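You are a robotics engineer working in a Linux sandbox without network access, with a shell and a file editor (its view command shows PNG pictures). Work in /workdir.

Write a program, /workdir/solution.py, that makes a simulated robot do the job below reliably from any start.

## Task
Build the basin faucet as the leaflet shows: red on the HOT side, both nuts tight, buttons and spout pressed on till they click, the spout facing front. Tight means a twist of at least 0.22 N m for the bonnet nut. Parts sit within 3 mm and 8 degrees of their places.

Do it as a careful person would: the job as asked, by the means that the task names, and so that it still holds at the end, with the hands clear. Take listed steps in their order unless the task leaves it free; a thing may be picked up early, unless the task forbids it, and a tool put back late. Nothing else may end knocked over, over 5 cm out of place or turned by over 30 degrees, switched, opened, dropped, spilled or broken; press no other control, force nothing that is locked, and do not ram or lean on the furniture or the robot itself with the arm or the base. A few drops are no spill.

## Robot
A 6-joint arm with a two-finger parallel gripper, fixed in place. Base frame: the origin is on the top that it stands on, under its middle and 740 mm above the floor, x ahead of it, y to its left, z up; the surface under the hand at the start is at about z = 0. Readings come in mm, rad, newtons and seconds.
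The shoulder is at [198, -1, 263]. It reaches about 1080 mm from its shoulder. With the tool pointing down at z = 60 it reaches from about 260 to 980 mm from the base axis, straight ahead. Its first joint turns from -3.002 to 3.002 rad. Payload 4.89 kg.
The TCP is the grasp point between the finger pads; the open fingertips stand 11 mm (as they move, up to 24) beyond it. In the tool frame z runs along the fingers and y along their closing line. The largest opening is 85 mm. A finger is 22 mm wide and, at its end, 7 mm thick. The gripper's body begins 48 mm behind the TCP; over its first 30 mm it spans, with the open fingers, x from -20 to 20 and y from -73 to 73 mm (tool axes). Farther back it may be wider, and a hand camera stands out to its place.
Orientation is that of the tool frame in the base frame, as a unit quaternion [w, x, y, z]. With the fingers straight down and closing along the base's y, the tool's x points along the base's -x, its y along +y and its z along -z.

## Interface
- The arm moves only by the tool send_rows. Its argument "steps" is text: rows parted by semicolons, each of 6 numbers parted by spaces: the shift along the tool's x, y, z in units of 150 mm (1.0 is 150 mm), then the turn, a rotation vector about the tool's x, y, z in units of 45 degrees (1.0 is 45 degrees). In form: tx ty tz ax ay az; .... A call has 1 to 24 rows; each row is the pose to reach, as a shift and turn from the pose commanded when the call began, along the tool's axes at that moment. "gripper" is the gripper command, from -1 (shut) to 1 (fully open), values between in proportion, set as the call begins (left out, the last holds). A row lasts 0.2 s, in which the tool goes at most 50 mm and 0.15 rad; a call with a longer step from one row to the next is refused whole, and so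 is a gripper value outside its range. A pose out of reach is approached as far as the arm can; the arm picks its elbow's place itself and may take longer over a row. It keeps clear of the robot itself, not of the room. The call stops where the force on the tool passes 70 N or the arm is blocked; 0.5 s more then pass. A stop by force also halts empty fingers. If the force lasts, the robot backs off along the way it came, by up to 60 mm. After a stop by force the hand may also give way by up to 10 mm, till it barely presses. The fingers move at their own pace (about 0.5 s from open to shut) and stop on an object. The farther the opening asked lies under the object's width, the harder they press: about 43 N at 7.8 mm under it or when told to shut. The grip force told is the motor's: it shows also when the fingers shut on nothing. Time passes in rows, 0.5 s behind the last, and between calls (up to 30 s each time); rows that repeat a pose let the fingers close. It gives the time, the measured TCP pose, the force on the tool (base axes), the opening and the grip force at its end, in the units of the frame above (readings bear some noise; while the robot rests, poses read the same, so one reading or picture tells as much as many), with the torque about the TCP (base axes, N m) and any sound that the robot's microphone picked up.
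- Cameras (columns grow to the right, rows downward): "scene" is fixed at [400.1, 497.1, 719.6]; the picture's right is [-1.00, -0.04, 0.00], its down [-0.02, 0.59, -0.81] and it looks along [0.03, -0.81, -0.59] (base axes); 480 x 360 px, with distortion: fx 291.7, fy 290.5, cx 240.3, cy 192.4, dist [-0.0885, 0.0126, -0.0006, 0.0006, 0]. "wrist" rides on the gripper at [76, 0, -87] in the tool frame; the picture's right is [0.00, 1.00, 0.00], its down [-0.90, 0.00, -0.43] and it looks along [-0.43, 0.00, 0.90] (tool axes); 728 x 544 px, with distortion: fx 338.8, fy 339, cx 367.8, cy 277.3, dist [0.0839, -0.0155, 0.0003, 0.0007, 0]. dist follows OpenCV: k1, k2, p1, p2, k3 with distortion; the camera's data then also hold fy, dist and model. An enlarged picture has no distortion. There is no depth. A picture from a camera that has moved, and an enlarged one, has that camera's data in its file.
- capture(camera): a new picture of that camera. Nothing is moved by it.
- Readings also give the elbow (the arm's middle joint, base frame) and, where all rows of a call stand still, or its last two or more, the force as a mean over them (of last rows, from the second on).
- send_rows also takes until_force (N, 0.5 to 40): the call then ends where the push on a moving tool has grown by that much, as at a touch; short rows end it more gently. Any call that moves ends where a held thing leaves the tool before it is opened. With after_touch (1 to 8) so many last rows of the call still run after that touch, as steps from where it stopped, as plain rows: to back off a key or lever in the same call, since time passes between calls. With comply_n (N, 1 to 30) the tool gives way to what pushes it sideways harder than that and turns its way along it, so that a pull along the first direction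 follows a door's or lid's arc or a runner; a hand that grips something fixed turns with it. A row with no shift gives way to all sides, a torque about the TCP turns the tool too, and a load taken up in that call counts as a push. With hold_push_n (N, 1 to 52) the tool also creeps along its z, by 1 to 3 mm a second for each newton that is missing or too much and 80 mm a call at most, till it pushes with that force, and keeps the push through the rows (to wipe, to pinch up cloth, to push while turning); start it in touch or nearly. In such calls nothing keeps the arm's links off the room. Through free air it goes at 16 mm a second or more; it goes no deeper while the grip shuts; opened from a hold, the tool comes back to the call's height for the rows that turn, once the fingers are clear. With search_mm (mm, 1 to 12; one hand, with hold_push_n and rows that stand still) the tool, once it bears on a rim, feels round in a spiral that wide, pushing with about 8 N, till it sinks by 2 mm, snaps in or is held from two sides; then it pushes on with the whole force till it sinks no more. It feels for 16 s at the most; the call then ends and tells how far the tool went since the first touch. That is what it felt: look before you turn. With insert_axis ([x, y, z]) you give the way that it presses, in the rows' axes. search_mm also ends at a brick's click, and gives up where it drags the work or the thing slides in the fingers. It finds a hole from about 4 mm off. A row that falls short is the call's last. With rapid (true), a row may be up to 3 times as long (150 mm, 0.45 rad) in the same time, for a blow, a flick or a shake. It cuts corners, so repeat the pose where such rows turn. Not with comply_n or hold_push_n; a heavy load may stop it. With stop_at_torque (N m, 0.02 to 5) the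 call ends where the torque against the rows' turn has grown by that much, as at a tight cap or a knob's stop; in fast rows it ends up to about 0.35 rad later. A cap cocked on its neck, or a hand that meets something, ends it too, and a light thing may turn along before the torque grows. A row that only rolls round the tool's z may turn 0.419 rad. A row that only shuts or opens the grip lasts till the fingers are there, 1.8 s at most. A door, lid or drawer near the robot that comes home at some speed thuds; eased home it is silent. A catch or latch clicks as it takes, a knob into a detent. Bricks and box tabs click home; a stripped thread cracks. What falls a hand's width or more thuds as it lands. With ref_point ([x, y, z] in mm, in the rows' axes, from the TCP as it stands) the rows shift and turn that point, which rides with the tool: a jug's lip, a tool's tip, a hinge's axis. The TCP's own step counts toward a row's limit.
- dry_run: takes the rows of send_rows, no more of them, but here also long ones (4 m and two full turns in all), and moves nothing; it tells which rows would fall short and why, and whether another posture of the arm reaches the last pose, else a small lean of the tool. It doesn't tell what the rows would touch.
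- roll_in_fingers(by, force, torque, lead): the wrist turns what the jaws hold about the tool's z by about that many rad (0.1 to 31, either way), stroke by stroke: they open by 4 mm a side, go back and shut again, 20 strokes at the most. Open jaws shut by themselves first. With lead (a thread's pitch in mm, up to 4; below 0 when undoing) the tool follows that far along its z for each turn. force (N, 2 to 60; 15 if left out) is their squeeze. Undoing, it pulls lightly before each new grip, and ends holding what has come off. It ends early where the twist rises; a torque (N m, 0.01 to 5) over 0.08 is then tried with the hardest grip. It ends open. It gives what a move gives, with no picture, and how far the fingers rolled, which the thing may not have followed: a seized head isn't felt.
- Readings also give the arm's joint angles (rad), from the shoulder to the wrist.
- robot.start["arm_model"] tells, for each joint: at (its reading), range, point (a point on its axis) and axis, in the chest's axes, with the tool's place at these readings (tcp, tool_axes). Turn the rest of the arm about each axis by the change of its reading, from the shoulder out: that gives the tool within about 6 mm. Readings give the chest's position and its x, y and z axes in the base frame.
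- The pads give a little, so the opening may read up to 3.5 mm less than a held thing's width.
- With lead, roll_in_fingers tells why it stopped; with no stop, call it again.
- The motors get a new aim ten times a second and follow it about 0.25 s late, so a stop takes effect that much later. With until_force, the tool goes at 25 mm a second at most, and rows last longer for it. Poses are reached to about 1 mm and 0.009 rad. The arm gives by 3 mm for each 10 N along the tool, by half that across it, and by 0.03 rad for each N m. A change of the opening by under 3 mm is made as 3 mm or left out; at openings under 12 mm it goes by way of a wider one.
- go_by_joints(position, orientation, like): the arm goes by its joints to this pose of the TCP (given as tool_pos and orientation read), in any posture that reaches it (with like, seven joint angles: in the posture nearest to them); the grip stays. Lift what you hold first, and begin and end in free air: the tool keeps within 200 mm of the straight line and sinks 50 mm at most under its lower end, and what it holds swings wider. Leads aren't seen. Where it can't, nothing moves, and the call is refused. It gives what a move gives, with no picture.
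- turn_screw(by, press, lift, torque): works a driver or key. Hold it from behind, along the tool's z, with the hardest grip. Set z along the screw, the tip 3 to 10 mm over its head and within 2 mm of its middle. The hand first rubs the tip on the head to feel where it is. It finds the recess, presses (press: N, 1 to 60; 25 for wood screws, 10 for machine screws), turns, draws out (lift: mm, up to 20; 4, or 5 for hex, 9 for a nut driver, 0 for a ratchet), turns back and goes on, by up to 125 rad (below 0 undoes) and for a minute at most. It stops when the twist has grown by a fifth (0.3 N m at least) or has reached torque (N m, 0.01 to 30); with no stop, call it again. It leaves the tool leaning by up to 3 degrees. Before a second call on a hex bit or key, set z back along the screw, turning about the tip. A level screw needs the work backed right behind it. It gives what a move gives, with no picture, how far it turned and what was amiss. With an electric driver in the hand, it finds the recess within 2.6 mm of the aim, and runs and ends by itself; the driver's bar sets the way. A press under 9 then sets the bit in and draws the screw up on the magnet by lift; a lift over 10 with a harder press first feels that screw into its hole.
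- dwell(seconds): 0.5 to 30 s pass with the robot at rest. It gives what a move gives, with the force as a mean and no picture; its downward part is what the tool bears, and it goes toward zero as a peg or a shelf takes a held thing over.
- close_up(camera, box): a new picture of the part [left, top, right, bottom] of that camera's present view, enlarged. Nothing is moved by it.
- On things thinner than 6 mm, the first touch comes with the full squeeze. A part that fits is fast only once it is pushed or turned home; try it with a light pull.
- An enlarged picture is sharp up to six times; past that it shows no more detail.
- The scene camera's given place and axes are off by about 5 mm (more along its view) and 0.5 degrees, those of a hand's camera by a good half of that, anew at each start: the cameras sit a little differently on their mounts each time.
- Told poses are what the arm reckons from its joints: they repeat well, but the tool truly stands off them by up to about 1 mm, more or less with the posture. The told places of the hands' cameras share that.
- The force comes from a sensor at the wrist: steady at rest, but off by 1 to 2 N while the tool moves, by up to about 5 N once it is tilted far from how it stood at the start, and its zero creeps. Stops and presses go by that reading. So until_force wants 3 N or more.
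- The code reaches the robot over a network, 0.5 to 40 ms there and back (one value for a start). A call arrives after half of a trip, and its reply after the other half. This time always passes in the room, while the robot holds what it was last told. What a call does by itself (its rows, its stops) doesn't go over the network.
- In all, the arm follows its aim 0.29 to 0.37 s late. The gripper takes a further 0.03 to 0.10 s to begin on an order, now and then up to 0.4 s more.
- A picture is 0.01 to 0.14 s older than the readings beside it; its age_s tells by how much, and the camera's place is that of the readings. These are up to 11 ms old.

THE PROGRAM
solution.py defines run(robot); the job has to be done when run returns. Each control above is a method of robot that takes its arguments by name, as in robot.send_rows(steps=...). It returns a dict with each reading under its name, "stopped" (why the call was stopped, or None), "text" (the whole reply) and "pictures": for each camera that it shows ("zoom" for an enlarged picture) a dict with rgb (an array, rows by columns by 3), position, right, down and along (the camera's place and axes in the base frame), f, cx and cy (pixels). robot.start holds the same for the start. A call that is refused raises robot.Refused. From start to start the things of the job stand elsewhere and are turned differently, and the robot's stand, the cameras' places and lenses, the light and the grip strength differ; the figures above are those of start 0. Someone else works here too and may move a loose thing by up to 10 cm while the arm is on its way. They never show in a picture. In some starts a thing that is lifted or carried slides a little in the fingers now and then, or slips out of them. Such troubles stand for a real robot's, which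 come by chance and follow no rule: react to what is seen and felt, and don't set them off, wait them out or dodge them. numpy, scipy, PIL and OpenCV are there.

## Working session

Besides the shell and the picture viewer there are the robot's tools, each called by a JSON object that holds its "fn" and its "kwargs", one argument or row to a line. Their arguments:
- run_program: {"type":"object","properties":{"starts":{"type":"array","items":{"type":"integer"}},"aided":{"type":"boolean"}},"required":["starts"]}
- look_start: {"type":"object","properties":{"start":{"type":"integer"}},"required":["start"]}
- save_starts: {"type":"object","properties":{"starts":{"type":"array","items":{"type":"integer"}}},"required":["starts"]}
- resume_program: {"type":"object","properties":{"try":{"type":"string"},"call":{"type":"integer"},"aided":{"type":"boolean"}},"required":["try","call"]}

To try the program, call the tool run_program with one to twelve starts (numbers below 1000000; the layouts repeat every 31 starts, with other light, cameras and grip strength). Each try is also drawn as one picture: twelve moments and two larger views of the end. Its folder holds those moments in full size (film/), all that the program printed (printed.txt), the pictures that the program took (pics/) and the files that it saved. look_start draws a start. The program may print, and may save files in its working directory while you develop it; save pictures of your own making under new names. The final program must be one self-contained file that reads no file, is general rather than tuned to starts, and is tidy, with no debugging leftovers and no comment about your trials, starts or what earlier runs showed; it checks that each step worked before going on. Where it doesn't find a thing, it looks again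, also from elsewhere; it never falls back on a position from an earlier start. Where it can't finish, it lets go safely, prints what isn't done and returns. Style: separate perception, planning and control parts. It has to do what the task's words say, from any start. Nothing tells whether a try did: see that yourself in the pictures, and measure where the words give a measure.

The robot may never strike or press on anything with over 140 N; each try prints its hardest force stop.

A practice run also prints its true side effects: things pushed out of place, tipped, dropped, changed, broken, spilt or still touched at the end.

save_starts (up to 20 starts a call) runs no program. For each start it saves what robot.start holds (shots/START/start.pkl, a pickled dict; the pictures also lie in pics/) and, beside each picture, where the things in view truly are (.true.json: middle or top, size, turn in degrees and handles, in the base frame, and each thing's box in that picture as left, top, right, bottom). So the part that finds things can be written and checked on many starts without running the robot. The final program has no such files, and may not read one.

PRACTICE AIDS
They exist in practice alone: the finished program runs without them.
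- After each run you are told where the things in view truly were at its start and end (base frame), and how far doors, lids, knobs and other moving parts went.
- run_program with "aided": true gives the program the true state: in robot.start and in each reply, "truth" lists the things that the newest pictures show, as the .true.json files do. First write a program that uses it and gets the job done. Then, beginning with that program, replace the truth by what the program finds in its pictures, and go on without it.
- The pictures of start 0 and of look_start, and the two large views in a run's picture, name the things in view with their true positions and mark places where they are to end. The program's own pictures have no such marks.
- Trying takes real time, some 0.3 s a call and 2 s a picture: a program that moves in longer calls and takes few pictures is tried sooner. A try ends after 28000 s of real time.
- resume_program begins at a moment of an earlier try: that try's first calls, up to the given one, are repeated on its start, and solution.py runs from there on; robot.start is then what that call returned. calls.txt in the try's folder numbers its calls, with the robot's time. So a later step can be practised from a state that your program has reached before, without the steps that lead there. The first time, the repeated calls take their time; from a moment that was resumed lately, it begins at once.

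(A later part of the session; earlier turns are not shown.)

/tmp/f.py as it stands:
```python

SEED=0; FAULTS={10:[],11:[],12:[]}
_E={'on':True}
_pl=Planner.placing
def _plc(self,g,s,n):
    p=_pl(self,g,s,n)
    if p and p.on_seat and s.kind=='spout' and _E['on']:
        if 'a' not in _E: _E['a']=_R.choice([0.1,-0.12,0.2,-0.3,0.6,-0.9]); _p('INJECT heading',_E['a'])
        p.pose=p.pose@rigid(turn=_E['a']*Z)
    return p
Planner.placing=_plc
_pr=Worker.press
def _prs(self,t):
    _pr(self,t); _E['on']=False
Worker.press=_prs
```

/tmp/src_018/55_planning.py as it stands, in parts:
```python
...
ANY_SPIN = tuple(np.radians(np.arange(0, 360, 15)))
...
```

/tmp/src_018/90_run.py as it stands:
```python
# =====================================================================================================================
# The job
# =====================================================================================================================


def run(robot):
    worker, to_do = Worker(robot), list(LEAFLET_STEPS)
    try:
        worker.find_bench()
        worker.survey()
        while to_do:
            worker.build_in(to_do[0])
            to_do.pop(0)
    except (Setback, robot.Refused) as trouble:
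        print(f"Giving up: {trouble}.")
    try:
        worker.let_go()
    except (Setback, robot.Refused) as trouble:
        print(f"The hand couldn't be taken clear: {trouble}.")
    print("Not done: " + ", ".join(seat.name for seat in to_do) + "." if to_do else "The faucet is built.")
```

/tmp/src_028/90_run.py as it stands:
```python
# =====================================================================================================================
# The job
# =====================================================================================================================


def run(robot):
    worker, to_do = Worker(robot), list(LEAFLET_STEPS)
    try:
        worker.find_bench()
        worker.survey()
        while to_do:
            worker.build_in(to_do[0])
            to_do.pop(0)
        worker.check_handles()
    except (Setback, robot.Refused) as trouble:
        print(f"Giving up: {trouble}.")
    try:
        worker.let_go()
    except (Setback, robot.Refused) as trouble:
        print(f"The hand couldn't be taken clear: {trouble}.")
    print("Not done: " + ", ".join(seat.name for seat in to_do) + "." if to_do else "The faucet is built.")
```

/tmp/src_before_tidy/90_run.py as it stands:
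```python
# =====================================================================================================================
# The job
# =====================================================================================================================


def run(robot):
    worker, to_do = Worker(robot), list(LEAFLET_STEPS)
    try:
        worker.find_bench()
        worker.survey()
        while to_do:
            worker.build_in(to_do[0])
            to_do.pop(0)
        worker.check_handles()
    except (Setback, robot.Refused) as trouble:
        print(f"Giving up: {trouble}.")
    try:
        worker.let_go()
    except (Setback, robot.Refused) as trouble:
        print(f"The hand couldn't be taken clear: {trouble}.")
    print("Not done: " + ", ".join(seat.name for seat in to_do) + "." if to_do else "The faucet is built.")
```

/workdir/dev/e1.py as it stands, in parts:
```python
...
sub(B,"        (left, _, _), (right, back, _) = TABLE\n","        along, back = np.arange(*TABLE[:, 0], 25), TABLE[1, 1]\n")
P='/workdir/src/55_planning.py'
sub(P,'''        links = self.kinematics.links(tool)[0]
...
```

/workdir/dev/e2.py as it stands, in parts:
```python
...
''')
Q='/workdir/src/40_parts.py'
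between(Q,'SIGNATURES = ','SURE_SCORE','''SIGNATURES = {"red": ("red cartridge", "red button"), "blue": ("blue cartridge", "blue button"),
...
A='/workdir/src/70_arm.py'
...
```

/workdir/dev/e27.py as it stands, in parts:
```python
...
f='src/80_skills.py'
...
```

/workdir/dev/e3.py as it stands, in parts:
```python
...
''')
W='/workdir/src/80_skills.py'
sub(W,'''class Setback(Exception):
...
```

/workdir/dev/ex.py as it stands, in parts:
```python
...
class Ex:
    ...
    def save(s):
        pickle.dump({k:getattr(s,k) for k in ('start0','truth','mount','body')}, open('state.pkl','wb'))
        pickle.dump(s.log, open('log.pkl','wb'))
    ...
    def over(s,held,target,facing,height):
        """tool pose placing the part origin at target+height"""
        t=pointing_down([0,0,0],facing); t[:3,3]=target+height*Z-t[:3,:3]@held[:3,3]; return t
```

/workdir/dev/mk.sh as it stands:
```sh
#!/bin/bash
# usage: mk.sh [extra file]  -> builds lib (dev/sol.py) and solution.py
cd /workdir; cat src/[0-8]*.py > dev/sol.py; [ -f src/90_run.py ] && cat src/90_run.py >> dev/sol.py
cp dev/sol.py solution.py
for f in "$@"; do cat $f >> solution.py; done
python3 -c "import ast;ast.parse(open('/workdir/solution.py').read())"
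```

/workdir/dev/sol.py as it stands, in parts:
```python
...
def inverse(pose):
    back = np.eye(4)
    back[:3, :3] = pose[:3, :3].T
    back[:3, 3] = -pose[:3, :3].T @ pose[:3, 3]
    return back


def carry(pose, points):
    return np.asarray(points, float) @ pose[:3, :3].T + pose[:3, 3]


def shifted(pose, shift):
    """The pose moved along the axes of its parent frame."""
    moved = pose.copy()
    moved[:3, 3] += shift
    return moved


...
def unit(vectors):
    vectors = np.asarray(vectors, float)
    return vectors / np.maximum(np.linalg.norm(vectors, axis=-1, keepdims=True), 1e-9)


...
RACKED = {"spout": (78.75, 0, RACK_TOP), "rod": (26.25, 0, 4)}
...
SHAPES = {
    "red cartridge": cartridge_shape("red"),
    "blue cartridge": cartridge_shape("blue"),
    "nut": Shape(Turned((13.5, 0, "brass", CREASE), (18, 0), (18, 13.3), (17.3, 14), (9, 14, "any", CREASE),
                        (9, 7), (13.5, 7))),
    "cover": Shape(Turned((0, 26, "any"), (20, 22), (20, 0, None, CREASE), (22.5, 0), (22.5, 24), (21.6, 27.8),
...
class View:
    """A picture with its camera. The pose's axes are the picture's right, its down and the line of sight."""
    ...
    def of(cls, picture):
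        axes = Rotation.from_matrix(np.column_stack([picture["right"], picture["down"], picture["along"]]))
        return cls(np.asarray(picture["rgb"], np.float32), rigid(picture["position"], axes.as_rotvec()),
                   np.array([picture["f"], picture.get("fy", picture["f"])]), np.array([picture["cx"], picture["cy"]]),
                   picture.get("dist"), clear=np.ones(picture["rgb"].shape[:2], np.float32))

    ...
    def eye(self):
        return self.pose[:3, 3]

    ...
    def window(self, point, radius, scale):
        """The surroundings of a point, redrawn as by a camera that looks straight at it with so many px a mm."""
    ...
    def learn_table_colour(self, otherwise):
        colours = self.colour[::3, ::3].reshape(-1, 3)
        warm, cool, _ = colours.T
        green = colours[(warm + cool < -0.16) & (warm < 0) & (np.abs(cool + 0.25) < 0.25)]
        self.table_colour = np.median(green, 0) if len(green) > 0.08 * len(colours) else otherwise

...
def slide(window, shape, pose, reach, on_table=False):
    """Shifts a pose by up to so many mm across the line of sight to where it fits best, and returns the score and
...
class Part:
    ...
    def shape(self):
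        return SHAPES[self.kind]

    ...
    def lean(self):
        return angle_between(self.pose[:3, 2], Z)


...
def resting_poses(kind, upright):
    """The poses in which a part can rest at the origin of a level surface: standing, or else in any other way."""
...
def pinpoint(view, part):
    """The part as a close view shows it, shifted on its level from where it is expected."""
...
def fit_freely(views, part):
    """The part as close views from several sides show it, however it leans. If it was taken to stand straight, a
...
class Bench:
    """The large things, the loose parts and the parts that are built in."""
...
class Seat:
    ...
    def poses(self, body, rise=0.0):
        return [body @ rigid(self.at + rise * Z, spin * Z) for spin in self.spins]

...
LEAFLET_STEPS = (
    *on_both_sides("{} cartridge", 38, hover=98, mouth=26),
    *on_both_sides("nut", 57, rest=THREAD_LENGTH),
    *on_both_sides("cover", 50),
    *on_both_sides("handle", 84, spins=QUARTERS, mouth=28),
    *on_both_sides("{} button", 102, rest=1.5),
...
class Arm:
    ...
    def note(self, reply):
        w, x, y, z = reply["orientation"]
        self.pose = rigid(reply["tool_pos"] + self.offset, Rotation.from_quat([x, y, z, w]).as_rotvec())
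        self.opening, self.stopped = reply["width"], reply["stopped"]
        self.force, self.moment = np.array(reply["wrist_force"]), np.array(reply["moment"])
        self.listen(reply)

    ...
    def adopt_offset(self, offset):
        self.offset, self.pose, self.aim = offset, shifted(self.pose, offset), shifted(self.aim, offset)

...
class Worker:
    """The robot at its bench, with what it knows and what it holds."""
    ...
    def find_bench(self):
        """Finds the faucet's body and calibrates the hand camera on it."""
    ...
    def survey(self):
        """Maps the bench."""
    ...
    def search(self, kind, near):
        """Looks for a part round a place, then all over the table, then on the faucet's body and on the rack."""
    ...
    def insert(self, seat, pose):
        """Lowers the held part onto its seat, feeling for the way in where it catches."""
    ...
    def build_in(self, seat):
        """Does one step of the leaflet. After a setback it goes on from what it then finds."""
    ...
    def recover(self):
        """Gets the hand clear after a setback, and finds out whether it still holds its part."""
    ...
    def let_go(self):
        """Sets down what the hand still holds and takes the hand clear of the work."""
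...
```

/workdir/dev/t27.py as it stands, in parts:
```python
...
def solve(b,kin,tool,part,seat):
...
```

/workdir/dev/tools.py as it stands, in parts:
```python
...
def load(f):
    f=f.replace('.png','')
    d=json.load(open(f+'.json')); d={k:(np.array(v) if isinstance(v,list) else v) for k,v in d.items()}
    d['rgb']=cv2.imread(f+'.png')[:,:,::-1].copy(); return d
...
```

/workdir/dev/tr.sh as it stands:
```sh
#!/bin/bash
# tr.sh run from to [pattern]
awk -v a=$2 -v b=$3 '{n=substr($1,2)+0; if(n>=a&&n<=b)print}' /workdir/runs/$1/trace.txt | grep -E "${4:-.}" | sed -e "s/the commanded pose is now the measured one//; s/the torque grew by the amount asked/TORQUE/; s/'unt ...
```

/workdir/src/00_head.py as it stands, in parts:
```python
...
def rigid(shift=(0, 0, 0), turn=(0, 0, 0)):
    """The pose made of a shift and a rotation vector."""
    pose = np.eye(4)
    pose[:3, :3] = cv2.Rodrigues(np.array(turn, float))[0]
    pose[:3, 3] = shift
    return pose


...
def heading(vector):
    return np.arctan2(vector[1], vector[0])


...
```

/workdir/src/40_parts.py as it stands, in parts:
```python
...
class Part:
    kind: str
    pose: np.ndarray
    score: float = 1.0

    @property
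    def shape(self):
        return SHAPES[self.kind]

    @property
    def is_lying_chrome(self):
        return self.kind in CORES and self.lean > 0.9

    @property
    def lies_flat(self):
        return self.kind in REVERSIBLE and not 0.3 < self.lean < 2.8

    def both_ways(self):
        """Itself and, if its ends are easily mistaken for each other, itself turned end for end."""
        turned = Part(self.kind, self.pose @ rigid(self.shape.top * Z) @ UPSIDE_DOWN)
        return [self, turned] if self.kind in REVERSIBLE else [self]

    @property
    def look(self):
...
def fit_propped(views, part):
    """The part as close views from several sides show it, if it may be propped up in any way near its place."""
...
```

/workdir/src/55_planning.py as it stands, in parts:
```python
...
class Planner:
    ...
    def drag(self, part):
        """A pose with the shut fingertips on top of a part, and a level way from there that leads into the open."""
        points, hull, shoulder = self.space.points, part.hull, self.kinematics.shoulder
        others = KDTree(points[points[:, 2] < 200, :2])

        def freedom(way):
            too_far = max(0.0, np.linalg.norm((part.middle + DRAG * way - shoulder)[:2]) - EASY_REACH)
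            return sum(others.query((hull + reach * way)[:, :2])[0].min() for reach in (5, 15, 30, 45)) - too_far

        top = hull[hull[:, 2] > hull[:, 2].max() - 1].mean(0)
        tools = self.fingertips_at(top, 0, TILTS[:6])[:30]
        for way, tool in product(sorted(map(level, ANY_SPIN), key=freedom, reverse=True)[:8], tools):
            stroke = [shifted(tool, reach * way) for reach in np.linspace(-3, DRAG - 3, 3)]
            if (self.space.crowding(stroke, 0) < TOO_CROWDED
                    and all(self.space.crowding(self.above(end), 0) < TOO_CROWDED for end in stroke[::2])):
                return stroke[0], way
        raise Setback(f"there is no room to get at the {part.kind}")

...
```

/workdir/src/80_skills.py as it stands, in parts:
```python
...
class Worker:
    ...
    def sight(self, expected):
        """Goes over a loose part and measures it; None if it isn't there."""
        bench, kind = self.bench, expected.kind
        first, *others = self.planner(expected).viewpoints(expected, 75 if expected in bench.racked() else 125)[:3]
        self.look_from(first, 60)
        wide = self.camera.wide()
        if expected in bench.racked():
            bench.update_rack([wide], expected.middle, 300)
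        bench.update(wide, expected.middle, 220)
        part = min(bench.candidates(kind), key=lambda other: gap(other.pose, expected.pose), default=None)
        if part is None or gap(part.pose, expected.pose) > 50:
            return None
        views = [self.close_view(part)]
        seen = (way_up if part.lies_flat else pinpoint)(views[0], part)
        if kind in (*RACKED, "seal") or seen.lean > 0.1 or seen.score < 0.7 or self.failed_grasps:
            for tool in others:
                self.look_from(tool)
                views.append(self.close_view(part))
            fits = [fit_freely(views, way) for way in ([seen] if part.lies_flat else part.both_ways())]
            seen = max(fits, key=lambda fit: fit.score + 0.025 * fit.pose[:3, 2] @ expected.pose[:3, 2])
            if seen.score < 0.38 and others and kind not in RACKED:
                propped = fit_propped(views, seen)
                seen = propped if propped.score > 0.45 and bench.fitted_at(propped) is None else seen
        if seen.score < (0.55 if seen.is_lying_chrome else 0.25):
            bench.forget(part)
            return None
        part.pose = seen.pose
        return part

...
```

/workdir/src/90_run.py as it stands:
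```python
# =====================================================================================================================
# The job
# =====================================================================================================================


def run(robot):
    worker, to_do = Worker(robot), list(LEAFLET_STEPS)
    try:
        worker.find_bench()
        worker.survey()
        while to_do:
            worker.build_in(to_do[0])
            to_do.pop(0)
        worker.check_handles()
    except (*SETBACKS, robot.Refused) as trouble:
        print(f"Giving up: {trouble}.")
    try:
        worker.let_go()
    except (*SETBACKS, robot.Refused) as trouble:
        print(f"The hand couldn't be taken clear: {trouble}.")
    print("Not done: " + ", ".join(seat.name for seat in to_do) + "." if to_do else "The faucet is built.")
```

View /workdir/runs/065_start234/film.png

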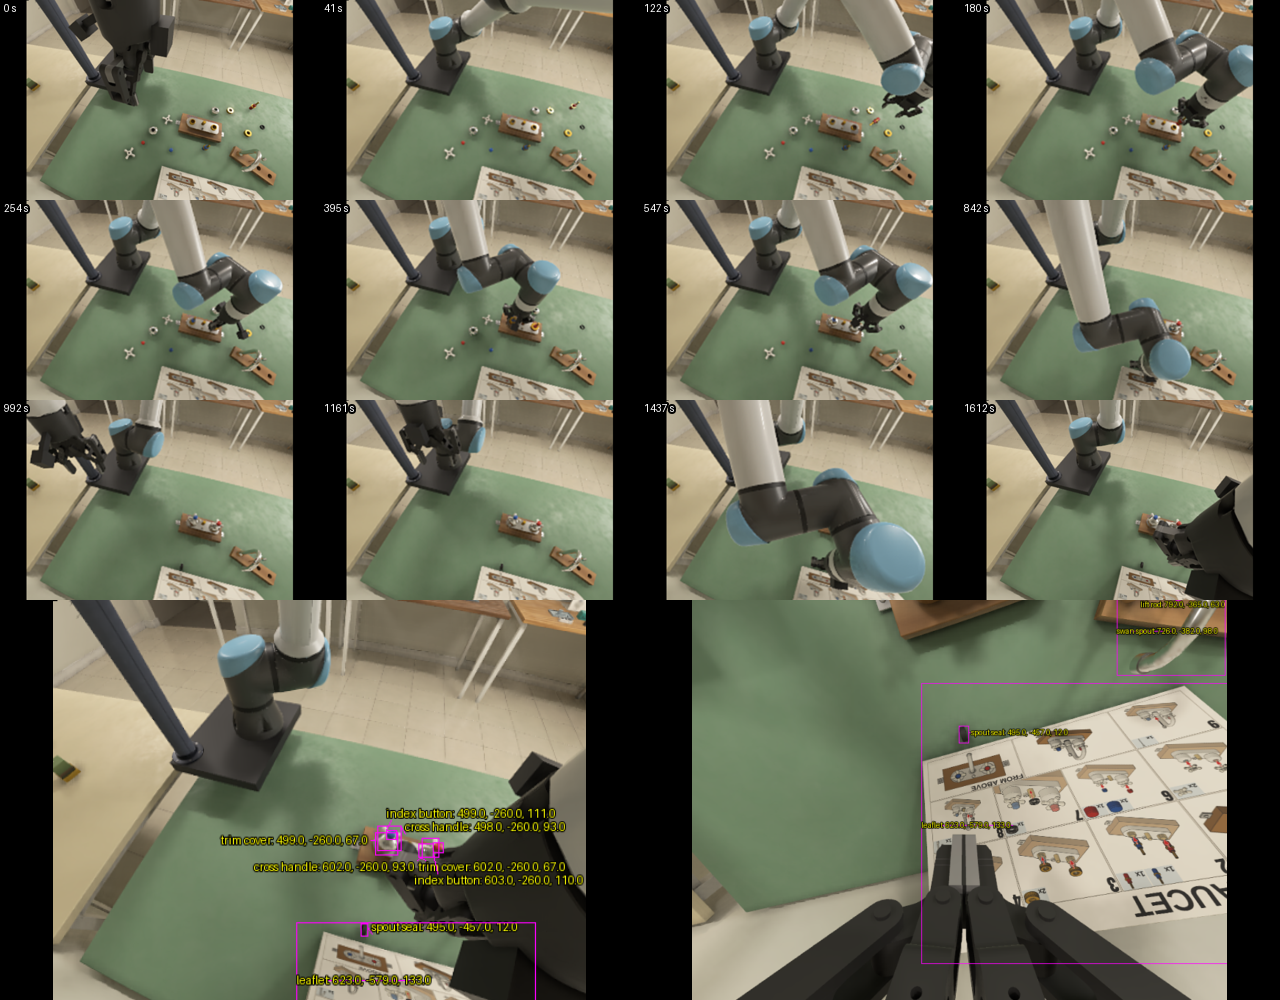

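```bash
cd /workdir; cp solution.py dev/clean_065.py; awk '{printf "%s:%s%s ", $1, ($4=="send_rows"?"s":($4=="close_up"?"Z":($4=="capture"?"W":"d"))), ($4=="capture"?"@"$2:"")}' runs/065_start234/calls.txt | tr ' ' '\n' | tail -n +370 | sed -E 's/^[0-9]+:s$/s/; s/^[0-9]+:d$/d/; s/:Z//' | tr '\n' ' ' | sed 's/s s/ss/g; s/s s/ss/g'; echo; ls runs/065_start234/pics/*.png | wc -l; ls runs/065_start234/pics/*.png | xargs -n1 basename | tail -175 | head -30 | tr '\n' ' '
```

```text
370 ssssss 377 s 379:W@641.9 380 d s 383 sss 387 ss 390 sssssss 398 sssss 404 s 406:W@679.5 407 s 409 s 411 d s 414 ssss 419 ss 422 ss 425 s 427 s 429 s 431 s 433:W@724.8 s 435:W@728.9 436 s 438 s 440 ssssss 447 s 449 ss 452 ss 455 s 457:W@779.7 458 s 460 s 462 sssss 468 s 470 ss 473 ss 476 s 478:W@825.6 479 s 481 s 483 ssssss 490 s 492 ss 495 ss 498 s 500:W@876.1 501 s 503 s 505 ssssss 512 s 514 ss 517 ss 520 s 522:W@926.0 s 524:W@929.9 s 526:W@933.3 s 528:W@937.4 s 530:W@940.6 s 532:W@943.7 s 534:W@945.8 s 536:W@948.8 s 538:W@952.1 s 540:W@954.6 s 542:W@957.7 ss 545:W@965.1 s 547:W@968.8 s 549:W@972.8 s 551:W@974.9 s 553:W@977.9 s 555:W@981.0 sss 559:W@993.6 sss 563:W@1006.0 s 565 s 567 s 569 s 571 s 573:W@1035.4 574 s 576 ss 579 ss 582:W@1059.5 583 s 585 ss 588 ss 591 s 593 s 595 s 597 s 599:W@1101.3 s 601:W@1105.1 s 603:W@1108.5 s 605:W@1112.4 s 607:W@1115.6 s 609:W@1118.6 s 611:W@1120.7 s 613:W@1123.8 s 615:W@1127.0 s 617:W@1129.5 s 619:W@1132.5 ss 622:W@1139.9 s 624:W@1142.9 s 626:W@1147.5 s 628:W@1149.6 s 630:W@1152.7 s 632:W@1155.8 sss 636:W@1168.4 sss 640:W@1180.8 s 642 s 644 s 646 s 648 s 650:W@1210.6 651 s 653 s 655 d s 658 ss 661 s 663 s 665 s 667 s 669:W@1252.9 670 s 672 s 674 d s 677 ss 680 s 682 s 684 s 686 s 688:W@1296.3 s 690:W@1300.1 s 692:W@1305.4 s 694:W@1308.1 s 696:W@1311.3 s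 698:W@1314.4 s 700:W@1316.5 s 702:W@1319.6 s 704:W@1323.0 s 706:W@1325.4 s 708:W@1328.5 ss 711:W@1335.8 s 713:W@1339.3 s 715:W@1342.9 s 717:W@1345.0 s 719:W@1348.0 s 721:W@1351.1 sss 725:W@1363.7 sss 729:W@1376.1 s 731 s 733 s 735 s 737 s 739 s 741 ss 744 s 746 s 748:W@1428.0 749 s 751 s 753 sssss 759 s 761 ss 764 s 766 s 768:W@1468.8 769 s 771 ss 774 ss 777:W@1494.7 778 s 780 s 782 d s 785 ssss 790 ss 793 s 795 s 797 s 799 s 801:W@1544.5 802 s 804 s 806 ssssss 813 s 815 ss 818 s 820 s 822:W@1589.2 823 s 825 s 827 sssss 
278
466_zoom.png 469_zoom.png 471_zoom.png 474_zoom.png 476_zoom.png 478_wrist.png 480_wrist.png 481_zoom.png 483_zoom.png 485_zoom.png 492_zoom.png 495_zoom.png 498_zoom.png 501_zoom.png 503_wrist.png 504_zoom.png 506_zoom.png 508_zoom.png 515_zoom.png 517_zoom.png 520_zoom.png 523_zoom.png 525_wrist.png 526_zoom.png 528_zoom.png 530_zoom.png 538_zoom.png 540_zoom.png 543_zoom.png 546_zoom.png 
```

```bash
cd /workdir; python3 - <<'EOF'
import glob,re
from PIL import Image,ImageDraw
calls=[l.split() for l in open('runs/065_start234/calls.txt')]
pc=[int(c[0]) for c in calls if c[3] in('capture','close_up')]
fs=sorted(glob.glob('runs/065_start234/pics/*.png'),key=lambda f:int(f.split('/')[-1].split('_')[0]))
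print(len(pc),len(fs),fs[:4])
fs=fs[-len(pc):]; m=dict(zip(pc,fs))
want=[404,419,422,425,427,435,436,440,449,452,458,473,479,501,574,651,749,778,790,793]
W,H=300,224; M=Image.new('RGB',(5*W,4*H))
for i,n in enumerate(want):
    im=Image.open(m[n]).convert('RGB').resize((W,H),Image.LANCZOS); ImageDraw.Draw(im).text((3,3),str(n),fill='yellow'); M.paste(im,(i%5*W,i//5*H))
M.save('v/a.png')
EOF
```

```text
276 278 ['runs/065_start234/pics/000_scene.png', 'runs/065_start234/pics/000_wrist.png', 'runs/065_start234/pics/003_wrist.png', 'runs/065_start234/pics/006_zoom.png']
```

View /workdir/v/a.png

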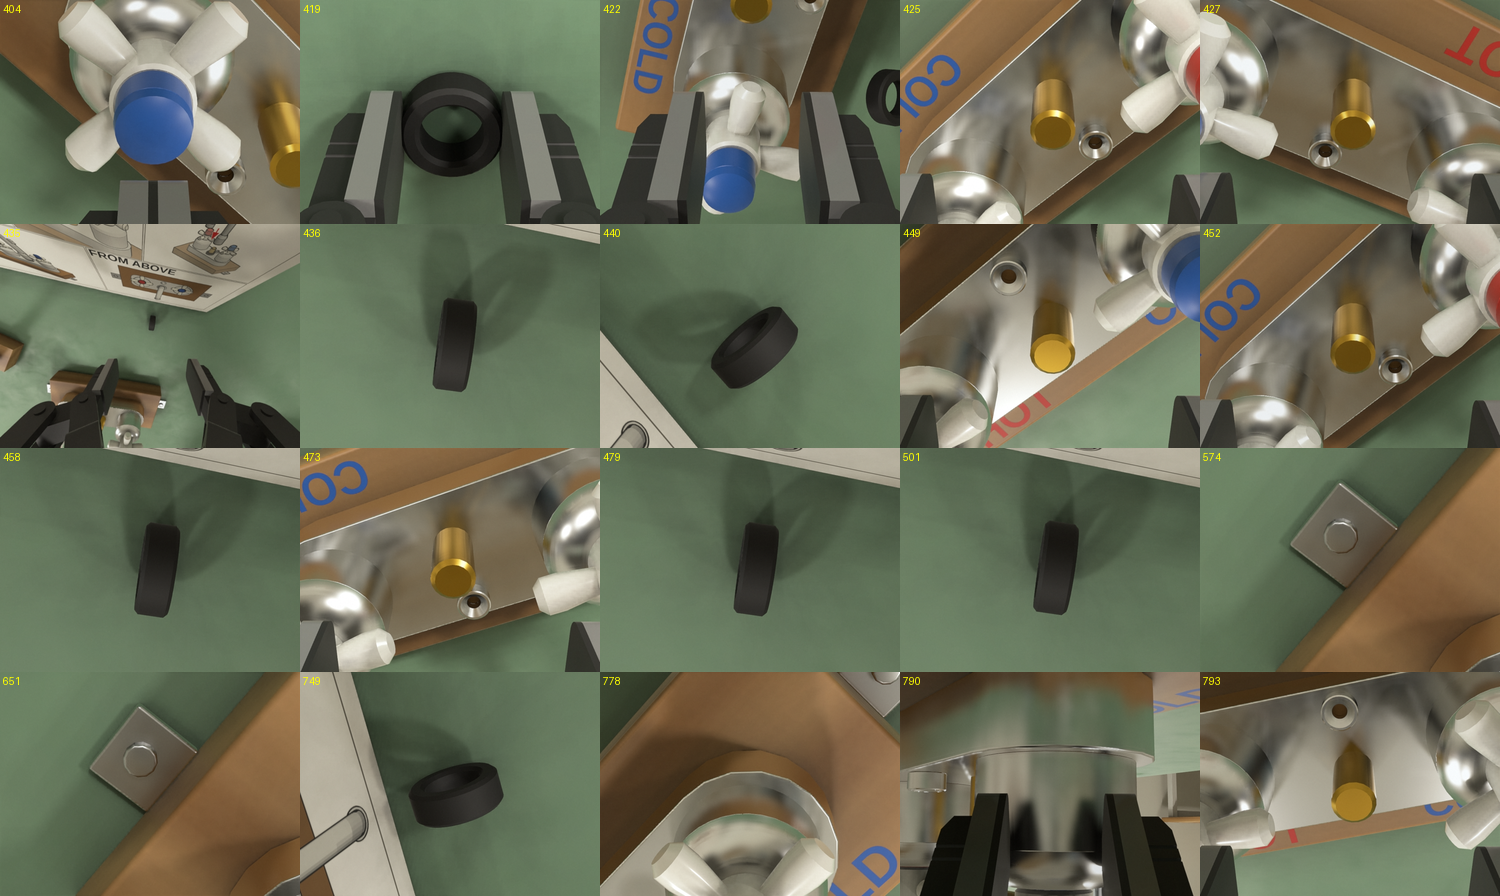

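{"fn": "save_starts", "kwargs": {
  "starts": [234]
}}

```text
shots/234: start.pkl, pics/000_scene.true.json, pics/000_wrist.true.json
```

```bash
cd /workdir; cat > dev/x_state.py <<'EOF'

def _run(robot):
    w=Worker(robot); w.find_bench(); w.survey(); b=w.bench
    _pk.dump(dict(mount=w.camera.mount,table=w.camera.table_colour,offset=w.arm.offset,body=b.body,rack=b.rack,leaflet=b.leaflet,loose=[(p.kind,p.pose,p.score) for p in b.loose]),open('state.pkl','wb'))
EOF
cat > dev/x_resume2.py <<'EOF'

def _run(robot):
    """STATE (a run of x_state on the same start), FIRST, LAST"""
    e=_pk.load(open(f'/workdir/runs/{STATE}/state.pkl','rb'))
    robot.start=_pk.load(open(f"/workdir/shots/{STATE.split('start')[1]}/start.pkl",'rb'))
    w=Worker(robot); arm=w.arm
    arm.note(robot.dwell(seconds=0.5)); arm.aim=arm.pose; arm.adopt_offset(e['offset'])
    w.camera.mount=e['mount']; w.camera.table_colour=e['table']
    B=w.bench=Bench(e['body']); B.rack=e['rack']; B.leaflet=e['leaflet']
    B.loose=[Part(*p) for p in e['loose'] if p[0] in [s.kind for s in LEAFLET_STEPS[FIRST+1:]]]
    B.fitted=[Part(s.kind,s.poses(B.body)[0]) for s in LEAFLET_STEPS[:FIRST]]
    w.recover()
    try:
        for s in LEAFLET_STEPS[FIRST:LAST+1]: w.build_in(s)
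    except Setback as e: print('FAILED',e)
    w.let_go()
EOF
dev/mk.sh dev/dbg.py dev/x_state.py
```

```text
(no output)
```

{"fn": "run_program", "kwargs": {
  "starts": [234],
  "aided": true
}}

```text
start 234: the program ran to its end; ended at 45 s after 23 calls; force stops 0; side effects: none; picture: runs/067_start234/film.png
truly, at the start (base frame, mm): valve cartridge middle [838.0, -48.0, 37.0], turned 151.0 degrees; trim cover middle [616.0, -140.0, 17.0], turned -38.0 degrees; cross handle middle [377.0, -263.0, 9.0], turned 84.0 degrees; valve cartridge middle [584.0, -356.0, 37.0], turned 52.0 degrees; trim cover middle [326.0, -345.0, 17.0], turned -73.0 degrees; cross handle middle [254.0, -478.0, 9.0], turned -11.0 degrees; spout seal middle [896.0, -157.0, 5.0], turned -165.0 degrees; lift rod middle [792.0, -365.0, 63.0], turned 157.0 degrees; bonnet nut middle [708.0, -106.0, 7.0], turned 163.0 degrees; index button middle [297.0, -414.0, 8.0], turned 174.0 degrees; bonnet nut middle [804.0, -218.0, 7.0], turned -153.0 degrees; index button middle [434.0, -407.0, 8.0], turned -177.0 degrees; swan spout middle [726.0, -382.0, 98.0], turned -23.0 degrees
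truly, at the end (base frame, mm): valve cartridge middle [838.0, -48.0, 37.0], turned 151.0 degrees; trim cover middle [616.0, -140.0, 17.0], turned -38.0 degrees; cross handle middle [377.0, -263.0, 9.0], turned 84.0 degrees; valve cartridge middle [584.0, -356.0, 37.0], turned 52.0 degrees; trim cover middle [326.0, -345.0, 17.0], turned -73.0 degrees; cross handle middle [254.0, -478.0, 9.0], turned -11.0 degrees; spout seal middle [896.0, -157.0, 5.0], turned -165.0 degrees; lift rod middle [792.0, -365.0, 63.0], turned 157.0 degrees; bonnet nut middle [708.0, -106.0, 7.0], turned 163.0 degrees; index button middle [297.0, -414.0, 8.0], turned 174.0 degrees; bonnet nut middle [804.0, -218.0, 7.0], turned -153.0 degrees; index button middle [434.0, -407.0, 8.0], turned -177.0 degrees; swan spout middle [726.0, -382.0, 98.0], turned -23.0 degrees
```

```bash
cd /workdir; cat > dev/t38.py <<'EOF'
import sys,glob,json,pickle; sys.path.insert(0,'dev')
from sol import *
np.set_printoptions(suppress=True,precision=1,linewidth=200)
R='runs/065_start234'; e=pickle.load(open('runs/067_start234/state.pkl','rb')); body=e['body']
calls=[l.split() for l in open(R+'/calls.txt')]
pc=[int(c[0]) for c in calls if c[3] in('capture','close_up')]
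fs=sorted(glob.glob(R+'/pics/*.png'),key=lambda f:int(f.split('/')[-1].split('_')[0]))[-len(pc):]; m=dict(zip(pc,fs))
def V(n):
    d=json.load(open(m[n][:-4]+'.json')); d['rgb']=cv2.imread(m[n])[...,::-1]
    for k in('position','right','down','along'): d[k]=np.array(d[k])
    v=View.of(d); v.pose=v.pose@e['mount']; v.learn_table_colour(e['table']); return v
def meet(vs):
    rays=unit([v.rays([np.array(v.rgb.shape[1::-1])/2])[0] for v in vs]); A=np.eye(3)-rays[:,:,None]*rays[:,None]
    return np.linalg.solve(A.sum(0),sum(a@v.eye for a,v in zip(A,vs)))
if __name__=='__main__':
  for ns in ((407,409,411),(436,438,440),(458,460,462),(479,481,483),(574,576,579),(583,585,588),(651,653,655),(670,672,674),(749,751,753),(769,771,774),(778,780,782)):
    vs=[V(n) for n in ns]; p=meet(vs); fits=[]
    for pose in resting_poses('seal',True)+resting_poses('seal',False)[:12]:
        pose=shifted(pose,p-carry(pose,SHAPES['seal'].middle)); fits.append(fit_freely(vs,pinpoint(vs[0],Part('seal',pose))))
    f=max(fits,key=by_score)
    like=[slide(v.window(f.middle,f.shape.radius+10,2.5),f.shape,f.pose,1)[0] for v in vs]
    print(ns[0],carry(inverse(body),p),carry(inverse(body),f.middle),f'lean {np.degrees(f.lean):.0f} q {f.score:.2f} like',np.round(like,2).tolist())
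EOF
python3 dev/t38.py; grep -h "fit_freely  -> seal" runs/0[3-6]*/trace.txt | sed 's/.*q\([01]\.[0-9]\).*/\1/' | sort | uniq -c | tr '\n' ' '
```

```text
407 [-345.5 -103.1   -2.7] [-345.5 -104.2    6.2] lean 0 q 0.91 like [0.86, 0.84, 0.86]
436 [ 54.4 190.7   5.8] [ 54.6 190.3  14.4] lean 90 q 0.84 like [0.83, 0.85, 0.83]
458 [ 53.3 196.7   5.4] [ 54.5 195.9  14.1] lean 90 q 0.89 like [0.87, 0.84, 0.83]
479 [ 53.8 196.2   5.7] [ 54.5 195.6  14.4] lean 90 q 0.84 like [0.85, 0.84, 0.82]
574 [111.    1.7  14. ] [111.5   6.1  14.1] lean 92 q 0.27 like [0.11, 0.09, 0.04]
583 [67.7 17.2 33.1] [62.6 17.2 34. ] lean 91 q 0.29 like [0.14, 0.01, 0.03]
651 [111.    1.9  13.9] [110.4  -1.2  19. ] lean 99 q 0.30 like [0.16, 0.11, 0.29]
670 [68.8 16.6 56. ] [65.  15.3 54.2] lean 88 q 0.28 like [0.18, 0.0, 0.0]
749 [ 54.2 205.3   4.9] [ 53.7 203.9  13.2] lean 90 q 0.92 like [0.86, 0.85, 0.94]
769 [110.3   1.8  14.4] [115.3   5.6  12.9] lean 80 q 0.30 like [0.14, 0.11, 0.03]
778 [70.8 16.3 57.2] [68.5 14.4 57.5] lean 81 q 0.32 like [0.14, 0.01, 0.12]
      2 0.0       5 0.3       4 0.6      12 0.7      33 0.8      78 0.9       1 1.0 
```

```bash
cd /workdir; for f in runs/0[3-6]*/trace.txt; do grep -H -B1 -A1 -E "fit_freely  -> seal.*q0\.[0-5]" $f | cut -c6-150; done | head -24; echo; python3 - <<'EOF'
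import glob,re,collections
# scores of accepted sightings by kind: last fit before 'grasps'
C=collections.defaultdict(list)
for f in sorted(glob.glob('runs/0[3-6]*/trace.txt')):
    for l in open(f):
        m=re.search(r'\] grasps ([a-z ]+)@\[ *(\S+) +(\S+) +(\S+) *\] lean(\S+) q',l)
        m2=re.search(r'(fit_freely|pinpoint|fit_propped)  -> ([a-z ]+)@.* q([\d.]+)',l)
        if m2: last=(last+[float(m2[3])])[-2:] if 'last' in dir() else [float(m2[3])]
        if m: C[m[1].split()[-1]].append(max(last))
import numpy as np
for k,v in C.items(): print(k,len(v),np.sort(v)[:10].round(2).tolist(),np.median(v))
EOF
```

```text
035_start101/trace.txt-[1732 1994s]    send 24  [415.3   3.8 370. ] j6 -0.635 F [0.7, -0.2, 0.5] Mz 0.0 w 60.3 g 0.1 out of reach, approached as 
035_start101/trace.txt:[1733 1994s] fit_freely  -> seal@[-500.6  -22.3   -0. ] lean0.0 q0.00 
035_start101/trace.txt-[1734 1995s]    send 24 {'gripper': 1.0} [415.3   3.8 370. ] j6 -0.635 F [0.8, -0.3, 0.1] Mz 0.0 w 85.3 g 0.0 out of reach

035_start101/trace.txt-[1785 2056s]    send 20  [415.3   3.8 370. ] j6 -0.635 F [0.7, -0.5, 0.3] Mz 0.01 w 60.3 g 0.0 out of reach, approached as
035_start101/trace.txt:[1786 2056s] fit_freely  -> seal@[-16.4   3.8  19.7] lean89.8 q0.34 
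035_start101/trace.txt-[1786 2056s] grasps seal@[-16.4   3.8  19.7] lean89.8 q0.34 spout seal -> [] 

035_start101/trace.txt-[1793 2063s]    send 18  [415.3   3.8 370. ] j6 -0.635 F [1.0, -0.7, 0.3] Mz 0.01 w 60.3 g 0.0 out of reach, approached as
035_start101/trace.txt:[1794 2063s] fit_freely  -> seal@[21.7 -2.5 62.2] lean88.6 q0.37 
035_start101/trace.txt-[1794 2063s] grasps seal@[21.7 -2.5 62.2] lean88.6 q0.30 spout seal -> [] 

035_start101/trace.txt-[1801 2069s]    send 20  [415.3   3.8 370. ] j6 -0.635 F [0.7, -0.5, 0.1] Mz 0.01 w 60.3 g 0.0 out of reach, approached as
035_start101/trace.txt:[1802 2069s] fit_freely  -> seal@[-16.7   4.   19.9] lean90.1 q0.31 
035_start101/trace.txt-[1802 2069s] grasps seal@[-16.7   4.   19.9] lean90.1 q0.14 spout seal -> [] 

035_start101/trace.txt-[1855 2136s]    send 24  [415.3   3.8 370. ] j6 -0.635 F [0.9, -0.8, 0.2] Mz 0.01 w 60.3 g 0.0 out of reach, approached as
035_start101/trace.txt:[1856 2136s] fit_freely  -> seal@[ 3.6  9.3 39. ] lean88.5 q0.36 
035_start101/trace.txt-[1856 2136s] grasps seal@[ 3.6  9.3 39. ] lean88.5 q0.32 spout seal -> [] 

035_start101/trace.txt-[1917 2224s]    send 24  [415.3   3.8 370. ] j6 -0.635 F [0.9, -0.6, 0.4] Mz 0.02 w 60.3 g 0.1 out of reach, approached as
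035_start101/trace.txt:[1918 2224s] fit_freely  -> seal@[-2.7  1.7 39.5] lean91.0 q0.34 
035_start101/trace.txt-[1918 2224s] grasps seal@[-2.7  1.7 39.5] lean91.0 q0.36 spout seal -> [] 
035_start98/trace.txt-[1782 2010s]    send 24  [408.1   7.7 369.5] j6 -0.597 F [-1.2, 0.4, 1.3] Mz -0.03 w 60.5 g 0.1 out of reach, approached as

seal 133 [0.31, 0.34, 0.34, 0.36, 0.37, 0.97, 0.97, 0.97, 0.97, 0.97] 0.99
spout 186 [0.26, 0.27, 0.28, 0.28, 0.28, 0.28, 0.28, 0.28, 0.28, 0.28] 0.61
rod 120 [0.2, 0.21, 0.22, 0.22, 0.24, 0.24, 0.44, 0.45, 0.47, 0.48] 0.585
cartridge 247 [0.28, 0.3, 0.32, 0.35, 0.61, 0.71, 0.73, 0.76, 0.76, 0.79] 0.91
nut 186 [0.64, 0.65, 0.71, 0.71, 0.72, 0.73, 0.75, 0.75, 0.75, 0.75] 0.85
cover 264 [0.2, 0.28, 0.28, 0.28, 0.31, 0.32, 0.32, 0.33, 0.33, 0.34] 0.75
handle 310 [0.57, 0.61, 0.62, 0.64, 0.64, 0.65, 0.65, 0.65, 0.65, 0.65] 0.74
button 232 [0.32, 0.34, 0.41, 0.45, 0.47, 0.62, 0.65, 0.65, 0.67, 0.67] 0.99
```

```bash
cd /workdir; cat > dev/e35.py <<'EOF'
def sub(path, old, new, n=1):
    s=open(path).read(); assert s.count(old)==n,(path,old,s.count(old)); open(path,'w').write(s.replace(old,new))
sub('src/40_parts.py','''    @property
    def lies_flat(self):''','''    @property
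    def is_ring_on_edge(self):
        return self.kind == "seal" and 1.1 < self.lean < 2.0

    @property
    def least_clear_score(self):
        """What a close fit has to reach. Mirror images in the faucet's plate come near to chrome and to rubber."""
        return 0.55 if self.is_lying_chrome else 0.45 if self.kind == "seal" else 0.25

    @property
    def lies_flat(self):''')
sub('src/80_skills.py',"if seen.score < (0.55 if seen.is_lying_chrome else 0.25):","if seen.score < seen.least_clear_score:")
sub('src/80_skills.py',"if seen.score < 0.38 and others and kind not in RACKED:","if seen.score < max(0.38, seen.least_clear_score) and others and kind not in RACKED:")
sub('src/55_planning.py','''and a level way from there that leads into the open."""''','''and a level way from there that leads into the open. A
        ring on its edge would only roll to and fro, so it is drawn sideways, which tips it over."""''')
sub('src/55_planning.py','''        for way, tool in product(sorted(map(level, ANY_SPIN), key=freedom, reverse=True)[:8], tools):''',
'''        headings = heading(part.pose[:3, 2]) + np.array([0, np.pi]) if part.is_ring_on_edge else ANY_SPIN
        for way, tool in product(sorted(map(level, headings), key=freedom, reverse=True)[:8], tools):''')
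EOF
python3 dev/e35.py; dev/mk.sh; cat > dev/t39.py <<'EOF'
import sys; sys.path.insert(0,'dev')
from t38 import *
for ns in ((436,438,440),(574,576,579),(583,585,588),(651,653,655),(670,672,674),(769,771,774),(778,780,782)):
    vs=[V(n) for n in ns]; p=meet(vs); f=fit_propped(vs,Part('seal',rigid(p),0)); print(ns[0],carry(inverse(body),f.middle),round(f.score,2))
EOF
python3 dev/t39.py
printf "\nSTATE='067_start234'; FIRST=10; LAST=12\n" > /tmp/f.py; dev/mk.sh dev/dbg.py /tmp/f.py dev/x_resume2.py
```

```text
436 [ 54.8 190.3  15. ] 0.83
574 [112.8   0.2  13.4] 0.37
583 [61.3 26.1 41.8] 0.27
651 [113.7  -0.6  16.6] 0.34
670 [54.7 13.7 30.3] 0.23
769 [110.3   1.8  18.9] 0
778 [64.1 18.6 53.2] 0.32
```

{"fn": "resume_program", "kwargs": {
  "try": "065_start234",
  "call": 436,
  "aided": true
}}

```text
start 234: the program ran to its end; ended at 928 s after 99 calls; force stops 0; side effects: none; picture: runs/068_start234/film.png
truly, at the start (base frame, mm): valve cartridge middle [838.0, -48.0, 37.0], turned 151.0 degrees; trim cover middle [616.0, -140.0, 17.0], turned -38.0 degrees; cross handle middle [377.0, -263.0, 9.0], turned 84.0 degrees; valve cartridge middle [584.0, -356.0, 37.0], turned 52.0 degrees; trim cover middle [326.0, -345.0, 17.0], turned -73.0 degrees; cross handle middle [254.0, -478.0, 9.0], turned -11.0 degrees; spout seal middle [896.0, -157.0, 5.0], turned -165.0 degrees; lift rod middle [792.0, -365.0, 63.0], turned 157.0 degrees; bonnet nut middle [708.0, -106.0, 7.0], turned 163.0 degrees; index button middle [297.0, -414.0, 8.0], turned 174.0 degrees; bonnet nut middle [804.0, -218.0, 7.0], turned -153.0 degrees; index button middle [434.0, -407.0, 8.0], turned -177.0 degrees; swan spout middle [726.0, -382.0, 98.0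], turned -23.0 degrees
truly, at the end (base frame, mm): trim cover middle [602.0, -260.0, 67.0], turned -19.0 degrees; cross handle middle [602.0, -260.0, 93.0], turned 90.0 degrees; trim cover middle [498.0, -261.0, 67.0], turned -57.0 degrees; cross handle middle [498.0, -261.0, 93.0], turned 0.0 degrees; spout seal middle [550.0, -254.0, 55.0], turned -60.0 degrees; lift rod middle [552.0, -278.0, 87.0], turned 121.0 degrees; index button middle [603.0, -260.0, 110.0], turned -141.0 degrees; index button middle [498.0, -260.0, 110.0], turned -161.0 degrees; swan spout middle [550.0, -215.0, 137.0], turned -180.0 degrees; leaflet middle [623.0, -579.0, 133.0], turned -179.0 degrees; valve rack middle [815.0, -374.0, 22.0], turned 157.0 degrees
spout seal: there was no room to take the seal
```

```bash
cd /workdir; W=170 dev/tr.sh 068_start234 0 60 "truth.*seal|drag|grasps|SETBACK|bring|build_in|hold_push|pinch" | awk '!s[substr($0,index($0,"]"))]++' | head -20
```

```text
[4 734s] truth [('t seal', (55.3, 190.3), -5.0, 90, -86.0)]
[11 744s] grasps seal@[ 59.2 190.7 14.7] lean89.9 q0.68 spout seal -> [] 
[11 744s] drag seal@[ 59.2 190.7 14.7] lean89.9 q0.34 -> [, [1. 0.06 0. ]] 
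[14 756s] send 16 {'hold_push_n': 5} [ 25.2 189.1 38.6] j6 0.068 F [-0.7, 0.4, 0.1] Mz 0.0 w 0.0 g 26.7 
[15 758s] drag_clear seal@[ 59.2 190.7 14.7] lean89.9 q0.34 -> None 
[15 758s] SETBACK there was no room to take the seal
[18 761s] truth [('t seal', (42.3, 189.3), 0.0, 180, -140.0)]
[23 770s] grasps seal@[ 41.3 189.5 0.5] lean0.0 q0.80 spout seal -> [Grasp(c1.4 o43 w25 fit1 tilt0 [ 0. 0. 26.36]), Grasp(c1.4 o43 w25 fit1 tilt0 [ 0. 0. 26.36]), Grasp(c
[30 783s] pinch <<run_path>.Arm object at 0x7f2abc3bef90> 22.80 -> 23.20 
[31 783s] truth [('t seal', (42.3, 189.3), 0.0, 180, -139.0)]
[34 789s] truth [('t seal', (2.6, -5.7), 144.0, 180, -64.0)]
[35 791s] bring spout seal -> Placing(c0.3 o43 seat1 [ 0. -6. 67.]) 
[40 800s] truth [('t seal', (0.6, -5.8), 50.0, 180, -60.0)]
[40 800s] build_in spout seal -> None (9.7s)
[47 816s] grasps spout@[-192.9 82.2 22. ] lean2.9 q0.48 spout -> [Grasp(c0.4 o34 w16 fit1 tilt0 [ 3. 0. 118.07]), Grasp(c2.3 o34 w16 fit1 tilt0 [ -3. 0. 118.07])] 
[59 856s] bring spout -> Placing(c0.4 o34 seat1 [ 0. -6. 59.]) (9.0s)
```

```bash
cd /workdir; printf "\nSEED=3; FAULTS={10:[(0.85,),'drop']}\n" > /tmp/f.py; dev/mk.sh dev/dbg.py /tmp/f.py dev/x_fault.py
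```

```text
(no output)
```

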